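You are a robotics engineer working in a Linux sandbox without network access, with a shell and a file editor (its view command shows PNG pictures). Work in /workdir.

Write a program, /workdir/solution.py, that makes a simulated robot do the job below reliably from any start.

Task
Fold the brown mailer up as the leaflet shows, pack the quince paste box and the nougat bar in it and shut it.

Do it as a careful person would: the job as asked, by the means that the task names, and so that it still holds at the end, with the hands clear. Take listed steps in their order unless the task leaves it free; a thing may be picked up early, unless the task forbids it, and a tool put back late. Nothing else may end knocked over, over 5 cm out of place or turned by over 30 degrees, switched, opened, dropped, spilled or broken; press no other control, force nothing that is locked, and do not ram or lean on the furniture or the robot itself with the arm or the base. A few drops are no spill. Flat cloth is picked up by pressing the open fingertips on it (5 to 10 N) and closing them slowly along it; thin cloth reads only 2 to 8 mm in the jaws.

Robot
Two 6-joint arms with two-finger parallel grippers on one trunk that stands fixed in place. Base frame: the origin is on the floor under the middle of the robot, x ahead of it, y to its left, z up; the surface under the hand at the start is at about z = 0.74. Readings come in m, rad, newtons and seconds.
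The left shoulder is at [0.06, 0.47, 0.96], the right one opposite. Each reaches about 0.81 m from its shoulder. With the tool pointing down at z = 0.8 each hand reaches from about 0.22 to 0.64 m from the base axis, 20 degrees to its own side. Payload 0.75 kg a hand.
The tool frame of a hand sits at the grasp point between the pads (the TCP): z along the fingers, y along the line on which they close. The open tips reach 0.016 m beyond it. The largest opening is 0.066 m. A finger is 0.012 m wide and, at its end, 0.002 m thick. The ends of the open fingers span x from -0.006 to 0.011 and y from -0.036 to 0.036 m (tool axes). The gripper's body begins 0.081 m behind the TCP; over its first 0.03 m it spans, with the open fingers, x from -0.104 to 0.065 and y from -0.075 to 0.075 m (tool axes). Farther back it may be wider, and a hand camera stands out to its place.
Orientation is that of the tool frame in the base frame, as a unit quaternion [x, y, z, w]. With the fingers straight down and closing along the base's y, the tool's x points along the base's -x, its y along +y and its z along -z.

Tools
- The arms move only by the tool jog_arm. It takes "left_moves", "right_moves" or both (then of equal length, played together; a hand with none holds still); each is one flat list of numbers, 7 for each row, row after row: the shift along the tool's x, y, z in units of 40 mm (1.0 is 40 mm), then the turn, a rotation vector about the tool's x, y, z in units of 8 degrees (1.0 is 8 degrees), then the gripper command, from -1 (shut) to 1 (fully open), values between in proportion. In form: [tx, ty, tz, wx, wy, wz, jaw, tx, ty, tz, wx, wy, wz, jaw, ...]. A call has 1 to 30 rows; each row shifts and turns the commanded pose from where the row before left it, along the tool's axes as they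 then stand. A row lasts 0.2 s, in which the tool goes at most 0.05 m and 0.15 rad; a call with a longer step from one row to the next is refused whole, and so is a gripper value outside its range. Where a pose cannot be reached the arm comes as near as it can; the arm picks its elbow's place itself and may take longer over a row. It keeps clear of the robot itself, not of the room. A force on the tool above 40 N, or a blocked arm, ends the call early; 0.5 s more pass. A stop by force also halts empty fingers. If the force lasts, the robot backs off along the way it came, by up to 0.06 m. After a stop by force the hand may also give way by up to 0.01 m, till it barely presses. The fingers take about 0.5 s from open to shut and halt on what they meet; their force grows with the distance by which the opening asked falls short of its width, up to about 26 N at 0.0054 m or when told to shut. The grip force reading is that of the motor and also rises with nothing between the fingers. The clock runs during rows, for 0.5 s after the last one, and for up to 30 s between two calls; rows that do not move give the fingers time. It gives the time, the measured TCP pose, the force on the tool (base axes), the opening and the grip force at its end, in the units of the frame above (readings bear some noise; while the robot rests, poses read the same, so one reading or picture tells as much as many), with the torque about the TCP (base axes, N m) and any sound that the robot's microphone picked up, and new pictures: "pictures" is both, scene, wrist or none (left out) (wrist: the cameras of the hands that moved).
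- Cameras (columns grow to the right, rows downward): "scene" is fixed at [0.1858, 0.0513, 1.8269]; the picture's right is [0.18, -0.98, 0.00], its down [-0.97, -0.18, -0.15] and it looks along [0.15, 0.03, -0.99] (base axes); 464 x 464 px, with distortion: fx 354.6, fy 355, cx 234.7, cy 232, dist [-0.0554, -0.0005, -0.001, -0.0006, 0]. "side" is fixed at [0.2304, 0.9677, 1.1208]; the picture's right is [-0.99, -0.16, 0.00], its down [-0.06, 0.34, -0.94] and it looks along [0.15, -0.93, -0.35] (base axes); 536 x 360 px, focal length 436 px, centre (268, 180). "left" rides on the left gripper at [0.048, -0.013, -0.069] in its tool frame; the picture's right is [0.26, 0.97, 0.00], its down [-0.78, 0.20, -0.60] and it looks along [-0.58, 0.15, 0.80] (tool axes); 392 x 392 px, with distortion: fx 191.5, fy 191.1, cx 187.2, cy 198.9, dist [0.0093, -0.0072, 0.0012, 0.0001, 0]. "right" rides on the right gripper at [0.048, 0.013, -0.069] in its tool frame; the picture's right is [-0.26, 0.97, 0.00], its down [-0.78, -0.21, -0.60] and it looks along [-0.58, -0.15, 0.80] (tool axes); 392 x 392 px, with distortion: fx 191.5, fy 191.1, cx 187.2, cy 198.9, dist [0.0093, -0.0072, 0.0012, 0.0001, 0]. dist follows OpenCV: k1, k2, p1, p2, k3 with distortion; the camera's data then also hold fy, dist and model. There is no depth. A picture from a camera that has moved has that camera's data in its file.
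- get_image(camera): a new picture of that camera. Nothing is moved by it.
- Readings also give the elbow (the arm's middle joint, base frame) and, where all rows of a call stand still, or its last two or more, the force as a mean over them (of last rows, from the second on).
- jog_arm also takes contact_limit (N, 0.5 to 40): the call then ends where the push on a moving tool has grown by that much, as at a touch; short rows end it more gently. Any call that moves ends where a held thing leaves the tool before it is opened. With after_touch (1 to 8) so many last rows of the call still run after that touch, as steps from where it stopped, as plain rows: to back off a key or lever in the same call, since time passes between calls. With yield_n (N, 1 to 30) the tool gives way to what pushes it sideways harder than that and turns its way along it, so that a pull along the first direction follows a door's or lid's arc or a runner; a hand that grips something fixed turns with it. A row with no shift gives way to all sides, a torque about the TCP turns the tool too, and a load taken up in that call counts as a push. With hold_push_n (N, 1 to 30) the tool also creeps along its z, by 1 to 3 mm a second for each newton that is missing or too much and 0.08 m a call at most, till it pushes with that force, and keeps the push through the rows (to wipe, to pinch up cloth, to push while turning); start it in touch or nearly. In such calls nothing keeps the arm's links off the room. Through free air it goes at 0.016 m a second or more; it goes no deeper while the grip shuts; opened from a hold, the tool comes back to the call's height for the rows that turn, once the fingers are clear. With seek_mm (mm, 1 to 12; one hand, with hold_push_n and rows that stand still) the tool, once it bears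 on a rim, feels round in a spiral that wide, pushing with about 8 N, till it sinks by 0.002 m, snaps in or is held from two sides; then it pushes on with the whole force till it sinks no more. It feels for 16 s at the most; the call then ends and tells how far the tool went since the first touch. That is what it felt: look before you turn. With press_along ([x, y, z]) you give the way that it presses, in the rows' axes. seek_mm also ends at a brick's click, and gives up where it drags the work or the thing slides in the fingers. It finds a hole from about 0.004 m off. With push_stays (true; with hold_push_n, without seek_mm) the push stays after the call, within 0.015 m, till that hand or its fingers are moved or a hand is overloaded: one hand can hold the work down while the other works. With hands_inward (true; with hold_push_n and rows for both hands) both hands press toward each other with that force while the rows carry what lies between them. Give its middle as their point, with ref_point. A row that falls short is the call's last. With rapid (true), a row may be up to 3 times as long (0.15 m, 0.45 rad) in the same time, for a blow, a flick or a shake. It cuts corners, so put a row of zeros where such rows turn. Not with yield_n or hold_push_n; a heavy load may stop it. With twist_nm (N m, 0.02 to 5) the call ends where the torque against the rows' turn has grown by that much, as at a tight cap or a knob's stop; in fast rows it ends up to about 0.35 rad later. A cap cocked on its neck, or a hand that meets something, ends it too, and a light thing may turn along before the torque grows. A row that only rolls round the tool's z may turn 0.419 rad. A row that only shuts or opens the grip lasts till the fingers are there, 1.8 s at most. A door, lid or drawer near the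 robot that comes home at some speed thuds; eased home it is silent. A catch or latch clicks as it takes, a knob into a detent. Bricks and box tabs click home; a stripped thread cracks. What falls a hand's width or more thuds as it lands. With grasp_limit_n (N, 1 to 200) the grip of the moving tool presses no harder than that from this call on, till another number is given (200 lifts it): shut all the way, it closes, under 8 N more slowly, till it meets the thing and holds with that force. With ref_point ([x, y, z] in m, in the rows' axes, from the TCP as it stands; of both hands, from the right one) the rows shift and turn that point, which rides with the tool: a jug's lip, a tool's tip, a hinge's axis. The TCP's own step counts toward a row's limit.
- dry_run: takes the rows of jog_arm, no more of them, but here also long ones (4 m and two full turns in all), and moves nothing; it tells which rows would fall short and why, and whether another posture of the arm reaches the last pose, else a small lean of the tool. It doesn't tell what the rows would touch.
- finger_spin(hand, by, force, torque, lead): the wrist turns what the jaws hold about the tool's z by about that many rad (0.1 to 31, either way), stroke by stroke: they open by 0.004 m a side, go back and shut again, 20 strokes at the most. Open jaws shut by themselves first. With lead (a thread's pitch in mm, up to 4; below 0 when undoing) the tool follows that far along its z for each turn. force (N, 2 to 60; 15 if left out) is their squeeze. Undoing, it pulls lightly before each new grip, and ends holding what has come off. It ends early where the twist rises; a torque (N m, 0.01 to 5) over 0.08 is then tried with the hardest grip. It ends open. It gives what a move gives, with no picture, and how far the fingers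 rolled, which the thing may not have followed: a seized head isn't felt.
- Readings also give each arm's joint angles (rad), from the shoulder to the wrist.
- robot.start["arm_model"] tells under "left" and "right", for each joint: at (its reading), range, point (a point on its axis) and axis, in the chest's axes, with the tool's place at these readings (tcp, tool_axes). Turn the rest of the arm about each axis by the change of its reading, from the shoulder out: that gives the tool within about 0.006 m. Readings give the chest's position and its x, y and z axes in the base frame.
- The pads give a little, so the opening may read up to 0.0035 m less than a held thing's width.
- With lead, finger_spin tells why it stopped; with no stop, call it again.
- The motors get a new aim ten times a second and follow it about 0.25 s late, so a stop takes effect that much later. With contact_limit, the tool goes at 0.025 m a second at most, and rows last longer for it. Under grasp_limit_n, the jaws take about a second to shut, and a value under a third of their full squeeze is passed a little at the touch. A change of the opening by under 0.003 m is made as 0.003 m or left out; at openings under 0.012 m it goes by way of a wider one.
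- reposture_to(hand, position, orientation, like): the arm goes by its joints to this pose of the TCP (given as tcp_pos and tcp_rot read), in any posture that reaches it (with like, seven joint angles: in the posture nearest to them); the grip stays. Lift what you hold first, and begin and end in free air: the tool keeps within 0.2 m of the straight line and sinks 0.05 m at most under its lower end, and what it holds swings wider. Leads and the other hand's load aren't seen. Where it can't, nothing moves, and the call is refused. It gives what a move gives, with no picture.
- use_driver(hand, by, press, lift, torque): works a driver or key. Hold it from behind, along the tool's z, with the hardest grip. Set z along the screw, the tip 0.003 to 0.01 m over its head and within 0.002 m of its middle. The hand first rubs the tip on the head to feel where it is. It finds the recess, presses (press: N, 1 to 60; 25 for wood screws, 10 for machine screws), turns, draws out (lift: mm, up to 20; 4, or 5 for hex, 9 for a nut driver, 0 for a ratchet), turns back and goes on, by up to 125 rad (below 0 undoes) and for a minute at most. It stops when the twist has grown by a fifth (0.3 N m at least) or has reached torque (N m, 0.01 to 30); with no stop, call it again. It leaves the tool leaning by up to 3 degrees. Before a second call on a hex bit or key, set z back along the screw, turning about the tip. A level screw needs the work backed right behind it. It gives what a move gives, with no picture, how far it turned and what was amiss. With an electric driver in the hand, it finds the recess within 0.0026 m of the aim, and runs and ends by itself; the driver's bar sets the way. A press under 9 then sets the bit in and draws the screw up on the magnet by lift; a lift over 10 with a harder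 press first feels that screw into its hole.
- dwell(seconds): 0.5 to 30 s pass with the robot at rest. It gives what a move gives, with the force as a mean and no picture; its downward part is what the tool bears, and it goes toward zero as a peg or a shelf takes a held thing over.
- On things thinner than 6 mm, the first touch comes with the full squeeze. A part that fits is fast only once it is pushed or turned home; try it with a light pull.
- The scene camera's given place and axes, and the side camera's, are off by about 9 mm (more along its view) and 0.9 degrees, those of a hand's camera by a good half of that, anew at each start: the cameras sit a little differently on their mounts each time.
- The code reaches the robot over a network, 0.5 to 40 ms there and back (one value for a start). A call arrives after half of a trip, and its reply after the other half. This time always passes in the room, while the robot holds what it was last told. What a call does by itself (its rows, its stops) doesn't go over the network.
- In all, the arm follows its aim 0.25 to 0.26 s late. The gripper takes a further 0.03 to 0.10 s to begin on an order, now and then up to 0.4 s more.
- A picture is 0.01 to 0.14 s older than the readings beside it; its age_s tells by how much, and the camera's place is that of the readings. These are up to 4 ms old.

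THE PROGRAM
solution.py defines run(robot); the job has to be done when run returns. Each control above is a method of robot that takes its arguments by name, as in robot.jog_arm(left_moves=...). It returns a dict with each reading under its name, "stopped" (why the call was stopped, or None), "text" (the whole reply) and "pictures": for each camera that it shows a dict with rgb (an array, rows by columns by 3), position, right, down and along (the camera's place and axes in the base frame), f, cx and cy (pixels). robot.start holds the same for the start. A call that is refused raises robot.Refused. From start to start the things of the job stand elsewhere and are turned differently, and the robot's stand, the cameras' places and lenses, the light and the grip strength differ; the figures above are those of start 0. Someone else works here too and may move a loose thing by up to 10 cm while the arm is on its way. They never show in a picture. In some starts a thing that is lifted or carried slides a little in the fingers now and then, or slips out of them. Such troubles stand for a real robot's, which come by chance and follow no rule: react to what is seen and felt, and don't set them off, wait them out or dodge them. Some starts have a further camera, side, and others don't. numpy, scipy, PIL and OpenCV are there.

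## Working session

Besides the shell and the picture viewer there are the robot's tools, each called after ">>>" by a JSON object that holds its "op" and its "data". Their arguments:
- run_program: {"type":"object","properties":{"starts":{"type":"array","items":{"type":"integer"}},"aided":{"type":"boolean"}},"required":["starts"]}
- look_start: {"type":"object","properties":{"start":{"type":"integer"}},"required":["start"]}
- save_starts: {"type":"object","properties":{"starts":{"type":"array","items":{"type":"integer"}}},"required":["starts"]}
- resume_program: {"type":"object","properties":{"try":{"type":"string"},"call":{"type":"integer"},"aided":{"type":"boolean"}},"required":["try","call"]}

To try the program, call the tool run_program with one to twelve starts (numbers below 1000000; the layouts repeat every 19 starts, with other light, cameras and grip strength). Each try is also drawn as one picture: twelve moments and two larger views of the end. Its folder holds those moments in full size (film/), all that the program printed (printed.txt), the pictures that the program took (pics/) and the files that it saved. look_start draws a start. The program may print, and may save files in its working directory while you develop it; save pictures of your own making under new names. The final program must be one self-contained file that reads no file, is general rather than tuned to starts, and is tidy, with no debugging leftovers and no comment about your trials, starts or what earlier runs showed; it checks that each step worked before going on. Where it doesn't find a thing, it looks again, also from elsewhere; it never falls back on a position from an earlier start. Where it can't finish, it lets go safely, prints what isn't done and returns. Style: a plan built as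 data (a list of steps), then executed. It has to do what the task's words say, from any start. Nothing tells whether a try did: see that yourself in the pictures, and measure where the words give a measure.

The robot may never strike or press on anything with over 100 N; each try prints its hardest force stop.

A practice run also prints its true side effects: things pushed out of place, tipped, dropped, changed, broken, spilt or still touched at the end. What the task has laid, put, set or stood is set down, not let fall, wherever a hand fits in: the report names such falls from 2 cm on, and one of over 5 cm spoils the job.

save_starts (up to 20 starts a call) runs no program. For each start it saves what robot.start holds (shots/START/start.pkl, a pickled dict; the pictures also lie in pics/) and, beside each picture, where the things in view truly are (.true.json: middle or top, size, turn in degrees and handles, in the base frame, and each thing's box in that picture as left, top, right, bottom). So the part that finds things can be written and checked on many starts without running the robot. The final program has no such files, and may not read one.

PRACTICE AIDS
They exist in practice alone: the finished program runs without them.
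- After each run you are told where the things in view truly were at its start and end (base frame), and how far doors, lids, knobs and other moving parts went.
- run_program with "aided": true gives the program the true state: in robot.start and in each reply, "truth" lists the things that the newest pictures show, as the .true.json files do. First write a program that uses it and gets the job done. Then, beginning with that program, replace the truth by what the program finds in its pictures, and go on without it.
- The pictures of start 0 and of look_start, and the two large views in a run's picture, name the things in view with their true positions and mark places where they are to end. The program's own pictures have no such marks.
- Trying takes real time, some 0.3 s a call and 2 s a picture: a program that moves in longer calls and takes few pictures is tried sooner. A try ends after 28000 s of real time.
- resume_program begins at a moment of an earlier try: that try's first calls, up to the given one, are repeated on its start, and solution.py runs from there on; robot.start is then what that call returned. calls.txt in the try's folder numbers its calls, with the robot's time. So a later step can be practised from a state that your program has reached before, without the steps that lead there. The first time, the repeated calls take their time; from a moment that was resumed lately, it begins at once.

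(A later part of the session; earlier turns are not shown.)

View /workdir/v/a.png

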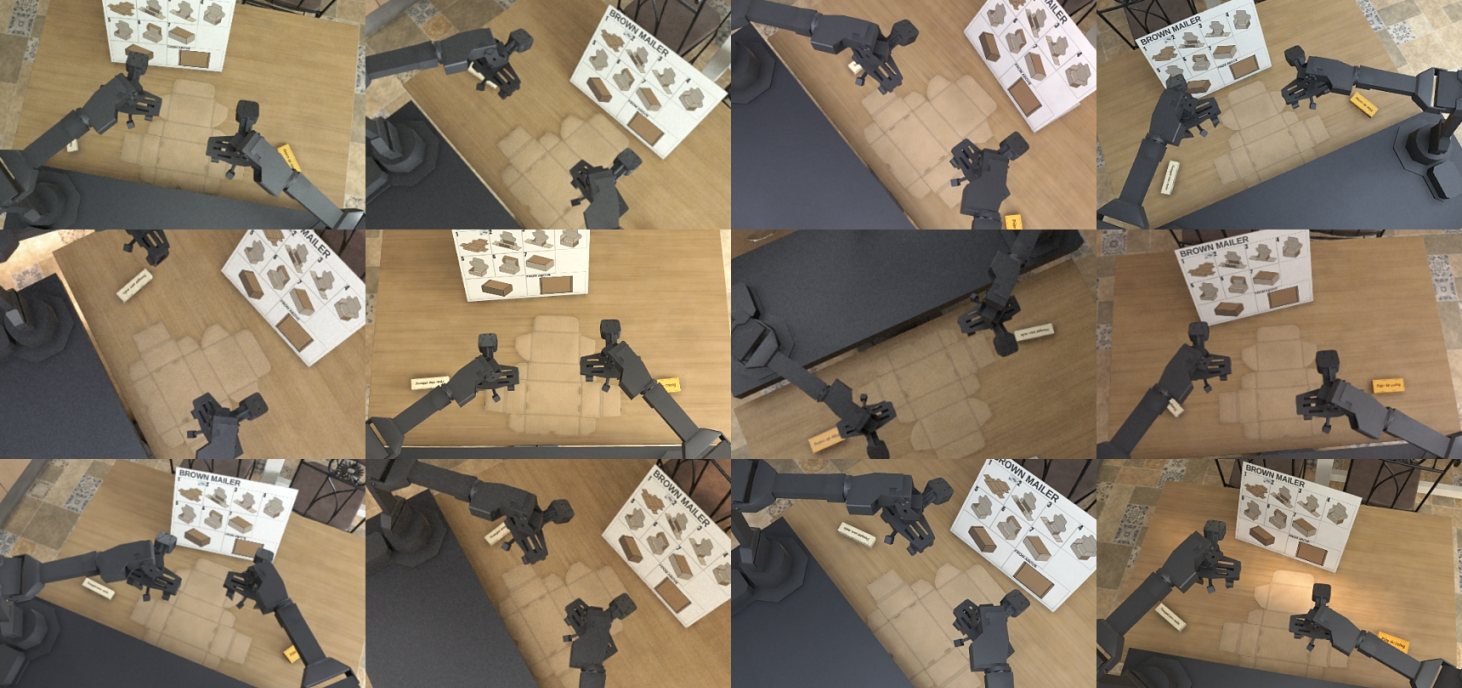

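```bash
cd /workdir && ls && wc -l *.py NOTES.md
```

```text
NOTES.md
S.npy
__pycache__
cal7.pkl
cal9.pkl
ctl.py
deck.py
errm.py
errm2.py
errm3.py
fits.pkl
flat.py
fr.py
fr2.py
fr3.py
geo.py
kin.py
lib.py
mkcal.py
mont.py
mv.py
o.sh
pics
refine.py
runs
shots
solution.py
st.py
start0
t1.py
t2.py
up.py
v
vis.py
  110 ctl.py
   19 deck.py
   27 errm.py
   26 errm2.py
   28 errm3.py
   98 flat.py
   27 fr.py
   29 fr2.py
   25 fr3.py
   81 geo.py
   34 kin.py
   69 lib.py
   16 mkcal.py
   15 mont.py
   39 mv.py
   20 refine.py
    5 solution.py
  299 st.py
   19 t1.py
   12 t2.py
    6 up.py
   24 vis.py
   58 NOTES.md
 1086 total
```

```bash
cd /workdir && cat kin.py lib.py ctl.py mv.py
```

```text
import numpy as np
from scipy.spatial.transform import Rotation as Rot
SG={'left':1,'right':-1}
LIM=np.array([[-3.054,3.054],[-1.815,1.2217],[0.035,3.1067],[-3.054,3.054],[-1.8326,2.199],[-3.054,3.054]])
def _r(ax,a):
    c,s=np.cos(a),np.sin(a)
    return np.array({'x':[[1,0,0],[0,c,-s],[0,s,c]],'y':[[c,0,s],[0,1,0],[-s,0,c]],'z':[[c,-s,0],[s,c,0],[0,0,1]]}[ax])
def q6(q): q=list(q); return np.array(q[:2]+q[3:]) if len(q)==7 else np.array(q)
def chain(h,q):
    """joint points, axes, tcp, R"""
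    m=-SG[h]; S=np.array([0.06,0.47*SG[h],0.96])
    R1=_r('z',m*q[0]);R2=R1@_r('y',q[1]);E=S+R2@[0.05955,0,0.3]
    R3=R2@_r('y',q[2]);W=E+R3@[0,0,0.3];R4=R3@_r('z',m*q[3]);R5=R4@_r('y',q[4]);R6=R5@_r('z',m*q[5])
    pts=np.array([S,S,E,E,W,W]);ax=np.array([m*R1[:,2],R1[:,1],R1[:,1],m*R3[:,2],R4[:,1],m*R5[:,2]])
    return pts,ax,W+R6[:,2]*0.1997,R6
def fk(h,q): return chain(h,q)[2:]
def ik(h,p,R,flip=False):
    m=-SG[h]; S=np.array([0.06,0.47*SG[h],0.96]); W=np.array(p)-R[:,2]*0.1997-S
    q1=np.arctan2(W[1],W[0]);r=np.hypot(W[0],W[1]);d=np.linalg.norm(W);a=np.hypot(0.05955,0.3);b=0.3
    if d>=a+b: return None
    al=np.arccos((a*a+d*d-b*b)/(2*a*d));be=np.arccos((b*b+d*d-a*a)/(2*b*d));t=np.arctan2(r,W[2])
    q2=t-al-np.arctan2(0.05955,0.3);q3=t+be-q2
    Q=(_r('z',q1)@_r('y',q2+q3)).T@R
    s=-1 if flip else 1
    q5=s*np.arccos(np.clip(Q[2,2],-1,1));q4=np.arctan2(s*Q[1,2],s*Q[0,2]);q6_=np.arctan2(s*Q[2,1],-s*Q[2,0])
    return np.array([m*q1,q2,q3,m*q4,q5,m*q6_])
def margin(q): return -9 if q is None else min((q-LIM[:,0]).min(),(LIM[:,1]-q).min())
if __name__=='__main__':
    import pickle
    np.set_printoptions(precision=3,suppress=True,linewidth=160)
    for tag,r,c in pickle.load(open('runs/003_start0/log.pkl','rb'))[10:30:3]:
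        for h in SG:
            q=q6(r[h+'_joint angles']);p,R=fk(h,q);Rm=Rot.from_quat(r[h+'_tcp_rot']).as_matrix()
            print(h,(p-r[h+'_tcp_pos'])*1000,np.degrees(Rot.from_matrix(R.T@Rm).magnitude()),ik(h,r[h+'_tcp_pos'],Rm)-q)
import numpy as np, json, pickle
from scipy.spatial.transform import Rotation as Rot
np.set_printoptions(precision=3,suppress=True,linewidth=160)
D=np.diag([-1.,1,-1])
def rx(a): return Rot.from_euler('x',a,degrees=True).as_matrix()
def ry(a): return Rot.from_euler('y',a,degrees=True).as_matrix()
def rz(a): return Rot.from_euler('z',a,degrees=True).as_matrix()
def lean(az,tilt,roll=0):
    """tool leaning by tilt so that the fingers point toward azimuth az; roll about the vertical first"""
    a=np.radians(az); ax=np.array([np.sin(a),-np.cos(a),0])
    return Rot.from_rotvec(ax*np.radians(tilt)).as_matrix()@rz(roll)@D
TIP=0.016
def tip(p,R): return np.array(p,float)-R[:,2]*TIP
class Rig:
    def __init__(s,robot,log=True):
        s.robot=robot; s.r=robot.start; s.log=[]; s.verbose=log
        s.cmd={h:s.meas(h) for h in('left','right')}
        s.jaw={h:(1. if s.r[h+'_grip_width']>0.06 else -1.) for h in('left','right')}
    def meas(s,h): return np.array(s.r[h+'_tcp_pos']),Rot.from_quat(s.r[h+'_tcp_rot']).as_matrix()
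    def rows(s,h,wps,v,w):
        p0,R0=s.cmd[h];jaw=s.jaw[h];out=[]
        for wp in wps:
            p1=np.array(wp[0],float);R1=wp[1]; jaw=wp[2] if len(wp)>2 and wp[2] is not None else jaw
            dr=Rot.from_matrix(R0.T@R1).as_rotvec()
            n=int(max(1,np.ceil(np.linalg.norm(p1-p0)/v-1e-6),np.ceil(np.linalg.norm(dr)/w-1e-6)))
            R=R0
            for i in range(n):
                out.append([float(x) for x in list(R.T@(p1-p0)/n/0.04)+list(dr/n/np.radians(8))+[jaw]])
                R=R@Rot.from_rotvec(dr/n).as_matrix()
            p0,R0=p1,R1
        return out,(p0,R0),jaw
    def move(s,left=None,right=None,v=0.04,w=0.13,pic='none',tag='',**kw):
        rows={}
        for h,wps in(('left',left),('right',right)):
            if wps: rows[h],s.cmd[h],s.jaw[h]=s.rows(h,wps,v,w)
        n=max(map(len,rows.values()))
        for h in rows: rows[h]+=[[0.]*6+[s.jaw[h]]]*(n-len(rows[h]))
        for i in range(0,n,30):
            s.r=s.robot.jog_arm(**{h+'_moves':sum(rows[h][i:i+30],[]) for h in rows},pictures=pic if i+30>=n else 'none',**kw)
            if s.r['stopped']: break
        s.note(tag,list(rows))
        if s.r["stopped"] or "out of reach" in s.r["text"]:
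            for h in rows: s.cmd[h]=s.meas(h)
        return s.r
    def sync(s,h,p,R):
        s.r=s.robot.reposture_to(hand=h,position=[float(x) for x in p],orientation=[float(x) for x in Rot.from_matrix(R).as_quat()])
        s.cmd[h]=(np.array(p,float),R); s.note('sync',[h])
    def note(s,tag,hands):
        s.log.append((tag,s.r,{h:s.cmd[h] for h in s.cmd}))
        if not s.verbose: return
        t=f"{s.r['clock']:.1f} {tag}"
        for h in hands:
            p,R=s.meas(h)
            t+=f" {h[0].upper()} tip{np.round((p+R[:,2]*TIP)*1000,1)} e{np.round((p-s.cmd[h][0])*1000,1)} F{s.r[h+'_contact_force']} w{s.r[h+'_grip_width']*1000:.1f}"
        if s.r['stopped']: t+=' STOP '+str(s.r['stopped'])[:100]
        ex=[l for l in s.r['text'].split('\n') if 'sound' in l or 'short' in l or 'hear' in l]
        print(t,*ex)
        if 'truth' in s.r and s.verbose>1: print('     ',s.angles())
    def angles(s):
        o=''
        for t in s.r['truth']:
            n=t['name']
            if n=='brown mailer': o=f"M{t['centre']} y{t['yaw']} t{t['tilt']} "+o
            elif 'now' in t and abs(t['now'])>0.5: o+=' '+''.join(w[0] for w in n.split()[2:]).upper()+f"={t['now']:.0f}"
        return o
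    def mailer(s):
        t=[t for t in s.r['truth'] if t['name']=='brown mailer'][0]
        return np.array(t['centre'][:2]+[0.74]),rz(t['yaw']+90)
    def save(s): pickle.dump(s.log,open('log.pkl','wb'))
import numpy as np, pickle, kin
from scipy.spatial.transform import Rotation as Rot
from lib import rx,ry,rz,lean,D
TIP=np.array([0.0035,0,0.0137])
SAG=np.radians([0,-.181,-.116,-.5,-.3,0]);DRAG=np.radians([.17,.45,.52,.22,.285,.22]);DRAGG=np.radians([0,.103,0,0,0,0])
def gravity(pts,ax,R):
    S,E,W=pts[0],pts[2],pts[4];out=np.zeros(6)
    for m,p,k in((7.84,(S+E)/2,2),(7.84,(E+W)/2,4),(8.82,W+R[:,2]*.09-R[:,0]*.01,6)): out[:k]-=m*np.cross(ax[:k],p-pts[:k])[:,2]
    return out
K=np.array([185,280,240,100,120,60.])
class Arm:
    def __init__(s,h,r,x):
        s.h=h;s.x=x;s.read(r);s.qc=s.q.copy();s.qd=s.q.copy();s.dir=np.zeros(6);s.jaw=1. if s.width>0.06 else -1.;s.goal=s.true()
        s.cmd=kin.fk(h,s.q);s.push=np.zeros(3)
    def read(s,r):
        s.q=kin.ik(s.h,r[s.h+'_tcp_pos'],Rot.from_quat(r[s.h+'_tcp_rot']).as_matrix(),r[s.h+'_joint angles'][5]<0)
        if s.q is None: s.q=kin.q6(r[s.h+'_joint angles'])
        s.width=r[s.h+'_grip_width'];s.F=np.array(r[s.h+'_contact_force'])
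    def base(s): return np.array([.06,.47*kin.SG[s.h],.8]),Rot.from_rotvec(s.x[15:18]).as_matrix()
    def true(s,q=None):
        t,R=kin.fk(s.h,(s.q if q is None else q)+s.x[6:12]);S,B=s.base();R=B@R
        return S+B@(t-S)+s.x[12:15]+R@TIP,R
    def solve(s,p,R):
        S,B=s.base();q=kin.ik(s.h,S+B.T@(p-R@TIP-s.x[12:15]-S),B.T@R)
        if q is None or kin.margin(q-s.x[6:12])<0.01: raise ValueError(f'{s.h} cannot reach {p} {q}')
        return q-s.x[6:12]
    def rows(s,wps,v,w,ff=1):
        out=[];p0,R0=s.goal
        for wp in wps:
            p1,R1=wp[:2];jaw=wp[2] if len(wp)>2 and wp[2] is not None else s.jaw
            F1=wp[3] if len(wp)>3 else np.zeros(3)
            dr=Rot.from_matrix(R0.T@R1).as_rotvec()
            n=int(max(1,np.ceil(np.linalg.norm(p1-p0)/v-1e-6),np.ceil(np.linalg.norm(dr)/w-1e-6)))
            for i in range(1,n+1):
                q=s.solve(p0+(p1-p0)*i/n,R0@Rot.from_rotvec(dr*i/n).as_matrix())
                s.dir=np.clip(s.dir+(q-s.qd)/np.radians(0.1),-1,1);s.qd=q
                pts,ax,t,R=kin.chain(s.h,q);tau=np.cross(ax,t+R@TIP-pts)@(s.push+(F1-s.push)*i/n)
                gr=gravity(pts,ax,R);out+=s.step(q+SAG*gr+ff*s.dir*(DRAG+DRAGG*abs(gr))+tau/K,jaw)
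            p0,R0=p1,R1;s.jaw=jaw;s.push=F1
        s.goal=(p0,R0);return out
    def step(s,qc,jaw):
        p,R=kin.fk(s.h,qc);p0,R0=s.cmd;dr=Rot.from_matrix(R0.T@R).as_rotvec();out=[]
        n=int(max(1,np.ceil(np.linalg.norm(p-p0)/0.049),np.ceil(np.linalg.norm(dr)/0.148)))
        for i in range(n):
            out.append([float(x) for x in [*(R0.T@(p-p0)/n/0.04),*(dr/n/np.radians(8)),jaw]]);R0=R0@Rot.from_rotvec(dr/n).as_matrix()
        s.cmd=(p,R);s.qc=qc;return out
class Ctl:
    def __init__(s,robot,cal,c,M):
        s.robot=robot;s.r=robot.start;s.c,s.M=np.array(c),M;s.log=[]
        s.arm={h:Arm(h,s.r,cal[h]) for h in kin.SG};s.out=open('out.txt','w')
    def W(s,wp): return (s.c+s.M@np.array(wp[0],float)/1000,s.M@wp[1],*wp[2:3],*[s.M@np.array(f,float) for f in wp[3:]])
    def at(s,h): p,R=s.arm[h].true();return (p-s.c)@s.M*1000,s.M.T@R
    def goal(s,h): p,R=s.arm[h].goal;return (p-s.c)@s.M*1000,s.M.T@R
    def sync(s,h,p=None,R=None):
        a=s.arm[h];a.goal=s.W((p,R)) if p is not None else a.true();q=a.solve(*a.goal);a.qd=q;pts,ax,t,R=kin.chain(h,q);q=q+SAG*gravity(pts,ax,R);a.qc=q;a.cmd=kin.fk(h,q)
        s.r=s.robot.reposture_to(hand=h,position=[float(x) for x in a.cmd[0]],orientation=[float(x) for x in Rot.from_matrix(a.cmd[1]).as_quat()],like=[float(x) for x in [*q[:2],0,*q[2:]]])
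        s.note('sync',[h])
    def rebase(s):
        for a in s.arm.values():
            pts,ax,t,R=kin.chain(a.h,a.q);a.goal=a.true();a.qd=a.q.copy();a.qc=a.q+SAG*gravity(pts,ax,R);a.cmd=kin.fk(a.h,a.qc);a.push=np.zeros(3)
    def move(s,left=None,right=None,v=30,w=0.13,pic='none',tag='',ff=1,again=1,**kw):
        keep={h:[(*s.goal(h),a.jaw,s.M.T@a.push)] for h,a in s.arm.items()}
        rows={h:s.arm[h].rows([s.W(x) for x in wps],v/1000,w,ff) for h,wps in(('left',left),('right',right)) if wps}
        n=max(map(len,rows.values()))
        for h in rows: rows[h]+=[[0.]*6+[s.arm[h].jaw]]*(n-len(rows[h]))
        for i in range(0,n,30):
            s.r=s.robot.jog_arm(**{h+'_moves':sum(rows[h][i:i+30],[]) for h in rows},pictures=pic if i+30>=n else 'none',**kw)
            bad=s.r['stopped'] or 'out of reach' in s.r['text']
            if bad: break
        if bad:
            for a in s.arm.values(): a.read(s.r)
            s.rebase()
        s.note(tag,list(rows))
        if bad and again and 'held thing' in str(s.r['stopped']):
            return s.move((left or keep['left'])[-1:]*2,(right or keep['right'])[-1:]*2,v,w,pic,tag+' again',again=0)
        if bad and not kw: raise RuntimeError('stopped')
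        return s.r
    def look(s,cam='scene',tag=''):
        r=s.robot.get_image(camera=cam);s.log.append((tag or cam,r,None));s.say(' ',tag,s.angles(r));return r
    def say(s,*a): print(*a,file=s.out,flush=True)
    def note(s,tag,hands):
        for a in s.arm.values(): a.read(s.r)
        s.log.append((tag,s.r,{h:dict(a.__dict__) for h,a in s.arm.items()}))
        t=f"{s.r['clock']:.0f} {tag}"
        for h in hands:
            p=s.at(h)[0];t+=f" {h[0].upper()}{np.round(p,0).astype(int).tolist()} e{np.round(p-s.goal(h)[0],1).tolist()} F{np.round(s.arm[h].F).astype(int).tolist()}"
        if s.r['stopped']: t+=' STOP '+str(s.r['stopped'])[:100]
        ex=[l[:150] for l in s.r['text'].split('\n') if not l.startswith(('left','right','chest','clock','truth','stopped'))]
        s.say(t,*ex,'|',s.angles(s.r))
    def angles(s,r):
        o=[];m=''
        for t in r.get('truth',[]):
            n=t['name']
            if n=='brown mailer':
                d=np.round((np.array(t['centre'])-s.c)*1000-[0,0,1]).astype(int);m=f"M{d.tolist()} y{t['yaw']+90:.0f} t{t['tilt']}"
                if abs(d).max()==0 and t['yaw']==-90 and t['tilt']==0: m='M0'
            elif 'now' in t and abs(t['now'])>0.9: o.append(''.join(w[0] for w in n.split()[2:]).upper()+f"={t['now']:.0f}")
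        return m+' '+' '.join(sorted(o))
    def save(s): pickle.dump(s.log,open('log.pkl','wb'))
    def resume(s,run):
        L=pickle.load(open(f'/workdir/runs/{run}/log.pkl','rb'))
        e=[x for x in L if x[2] and x[1]['clock']<=s.r['clock']+0.051][-1]
        for h in s.arm: s.arm[h].__dict__.update(e[2][h])
        s.note('resumed after '+e[0],list(s.arm))
def fin(p,R,side,jaw=1,F=(0,0,0)): return (np.array(p,float)-R[:,1]*side*16.5*(jaw+1),R,jaw,F)
def start(robot,go,run=None):
    g=Ctl(robot,pickle.load(open('/workdir/cal7.pkl','rb')),[0.348,0.02,0.74],np.eye(3))
    if run: g.resume(run)
    try: go(g)
    finally: g.save()
from ctl import *
from geo import on,frame,mirror,check,draw
def toolR(z,y):
    z=np.array(z,float);z/=np.linalg.norm(z);y=np.array(y,float);y-=z*(y@z);y/=np.linalg.norm(y);return np.c_[np.cross(y,z),y,z]
def locate(g):
    r=g.robot.get_image(camera='scene')
    t=[t for t in r['truth'] if t['name']=='brown mailer'][0]
    g.c=np.array(t['centre'][:2]+[.74]);g.M=rz(t['yaw']+90);g.say('located',g.c,t['yaw']+90)
def hold(g,h,p,R,jaw,N=18):
    p=np.array(p,float)
    g.move(**{h:[(p+[0,0,80],R,jaw),(p+[0,0,12],R,jaw)]})
    g.move(**{h:[(p+[0,0,2],R,jaw),(p+[0,0,2],R,jaw,[0,0,-N/2]),(p+[0,0,2],R,jaw,[0,0,-N])]},v=5,tag='hold')
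def rad(u,a): a=np.radians(a);return np.array([u[0]*np.cos(a),u[1]*np.cos(a),np.sin(a)])
def pad(u,lam,cam=1):
    """tool with the closing axis along the outward direction u, fingers leaning inward; side = which finger is the outer one"""
    return toolR(-rad(u,90-lam),np.array([*u,0.])*cam)
Z=np.array([0,0,1.])
def pry(g,sg,hinge,u,r,lam=12,N=10,top=38,cam=1,v=8,turn=0):
    h='left' if sg>0 else 'right';mv=lambda wps,**k:g.move(**{h:[mirror(w,sg) for w in wps]},**k)
    f=lambda p,F=(0,0,0),t=0:fin(p,pad(u,lam-t,cam),cam,1,F);o=np.array([*hinge,0.]);U=rad(u,0);e=o+U*r
    mv([f(e+U*10+Z*90),f(e+U*8+Z*12)])
    mv([f(e+U*5+Z*4),f(e+U*5,-2*Z),f(e+U*4-Z,-8*Z),f(e-Z,-4*Z-4*U),f(e-U-Z,-N*U-4*Z)]+[f(e-U-Z,-N*U-Z*k) for k in(13,26,26,13,5)],v=3,tag='in',pic='wrist')
    n=int(np.ceil(np.radians(top)*r/v))
    mv([f(o+rad(u,a)*(r-1),-rad(u,a)*N+rad(u,a+90)*1.5*a/top,turn*a/top) for a in np.linspace(0,top,n+1)[1:]],v=50,tag='lift')
    mv([f(o+rad(u,top)*(r+8),t=turn),f(e+U*15+Z*(r*np.sin(np.radians(top))+15))],v=15,tag='off',pic='wrist')
def stand(az,tilt,roll): return lean(az,tilt,roll)
KAP=0.048
def el(a): return np.sign(a)*min(abs(a),10+.42*abs(a))
def zforce(b,l,L,cap=14,b0=0):
    """force at the lid point L from its hinge that holds the chain at (b,l)"""
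    r=63.3*np.array([np.cos(np.radians(b)),np.sin(np.radians(b))]);d=L*np.array([np.cos(np.radians(b+l)),np.sin(np.radians(b+l))])
    A=np.array([[-(r+d)[1],(r+d)[0]],[-d[1],d[0]]]);F=np.linalg.solve(A,[KAP*180*min(el(b),b-b0),KAP*164*el(l)])
    F*=min(1,cap/np.linalg.norm(F));return np.array([F[0],0,F[1]])
def scoop(g,sg,hinge,u,r,lam=42,cam=1,depth=12):
    h='left' if sg>0 else 'right';mv=lambda wps,**k:g.move(**{h:[mirror(w,sg) for w in wps]},**k)
    A=pad(u,lam,cam);f=lambda p,F=(0,0,0):fin(p,A,cam,1,F);U=rad(u,0);Z=np.array([0,0,1.]);e=np.array([*hinge,0.])+U*r
    mv([f(e+U*16+Z*25),f(e+U*11+Z*6)],v=15)
    mv([f(e+U*6+Z*1.5),f(e-U*depth+Z*1.5)],v=5,tag='under',pic='wrist')
    return f
```

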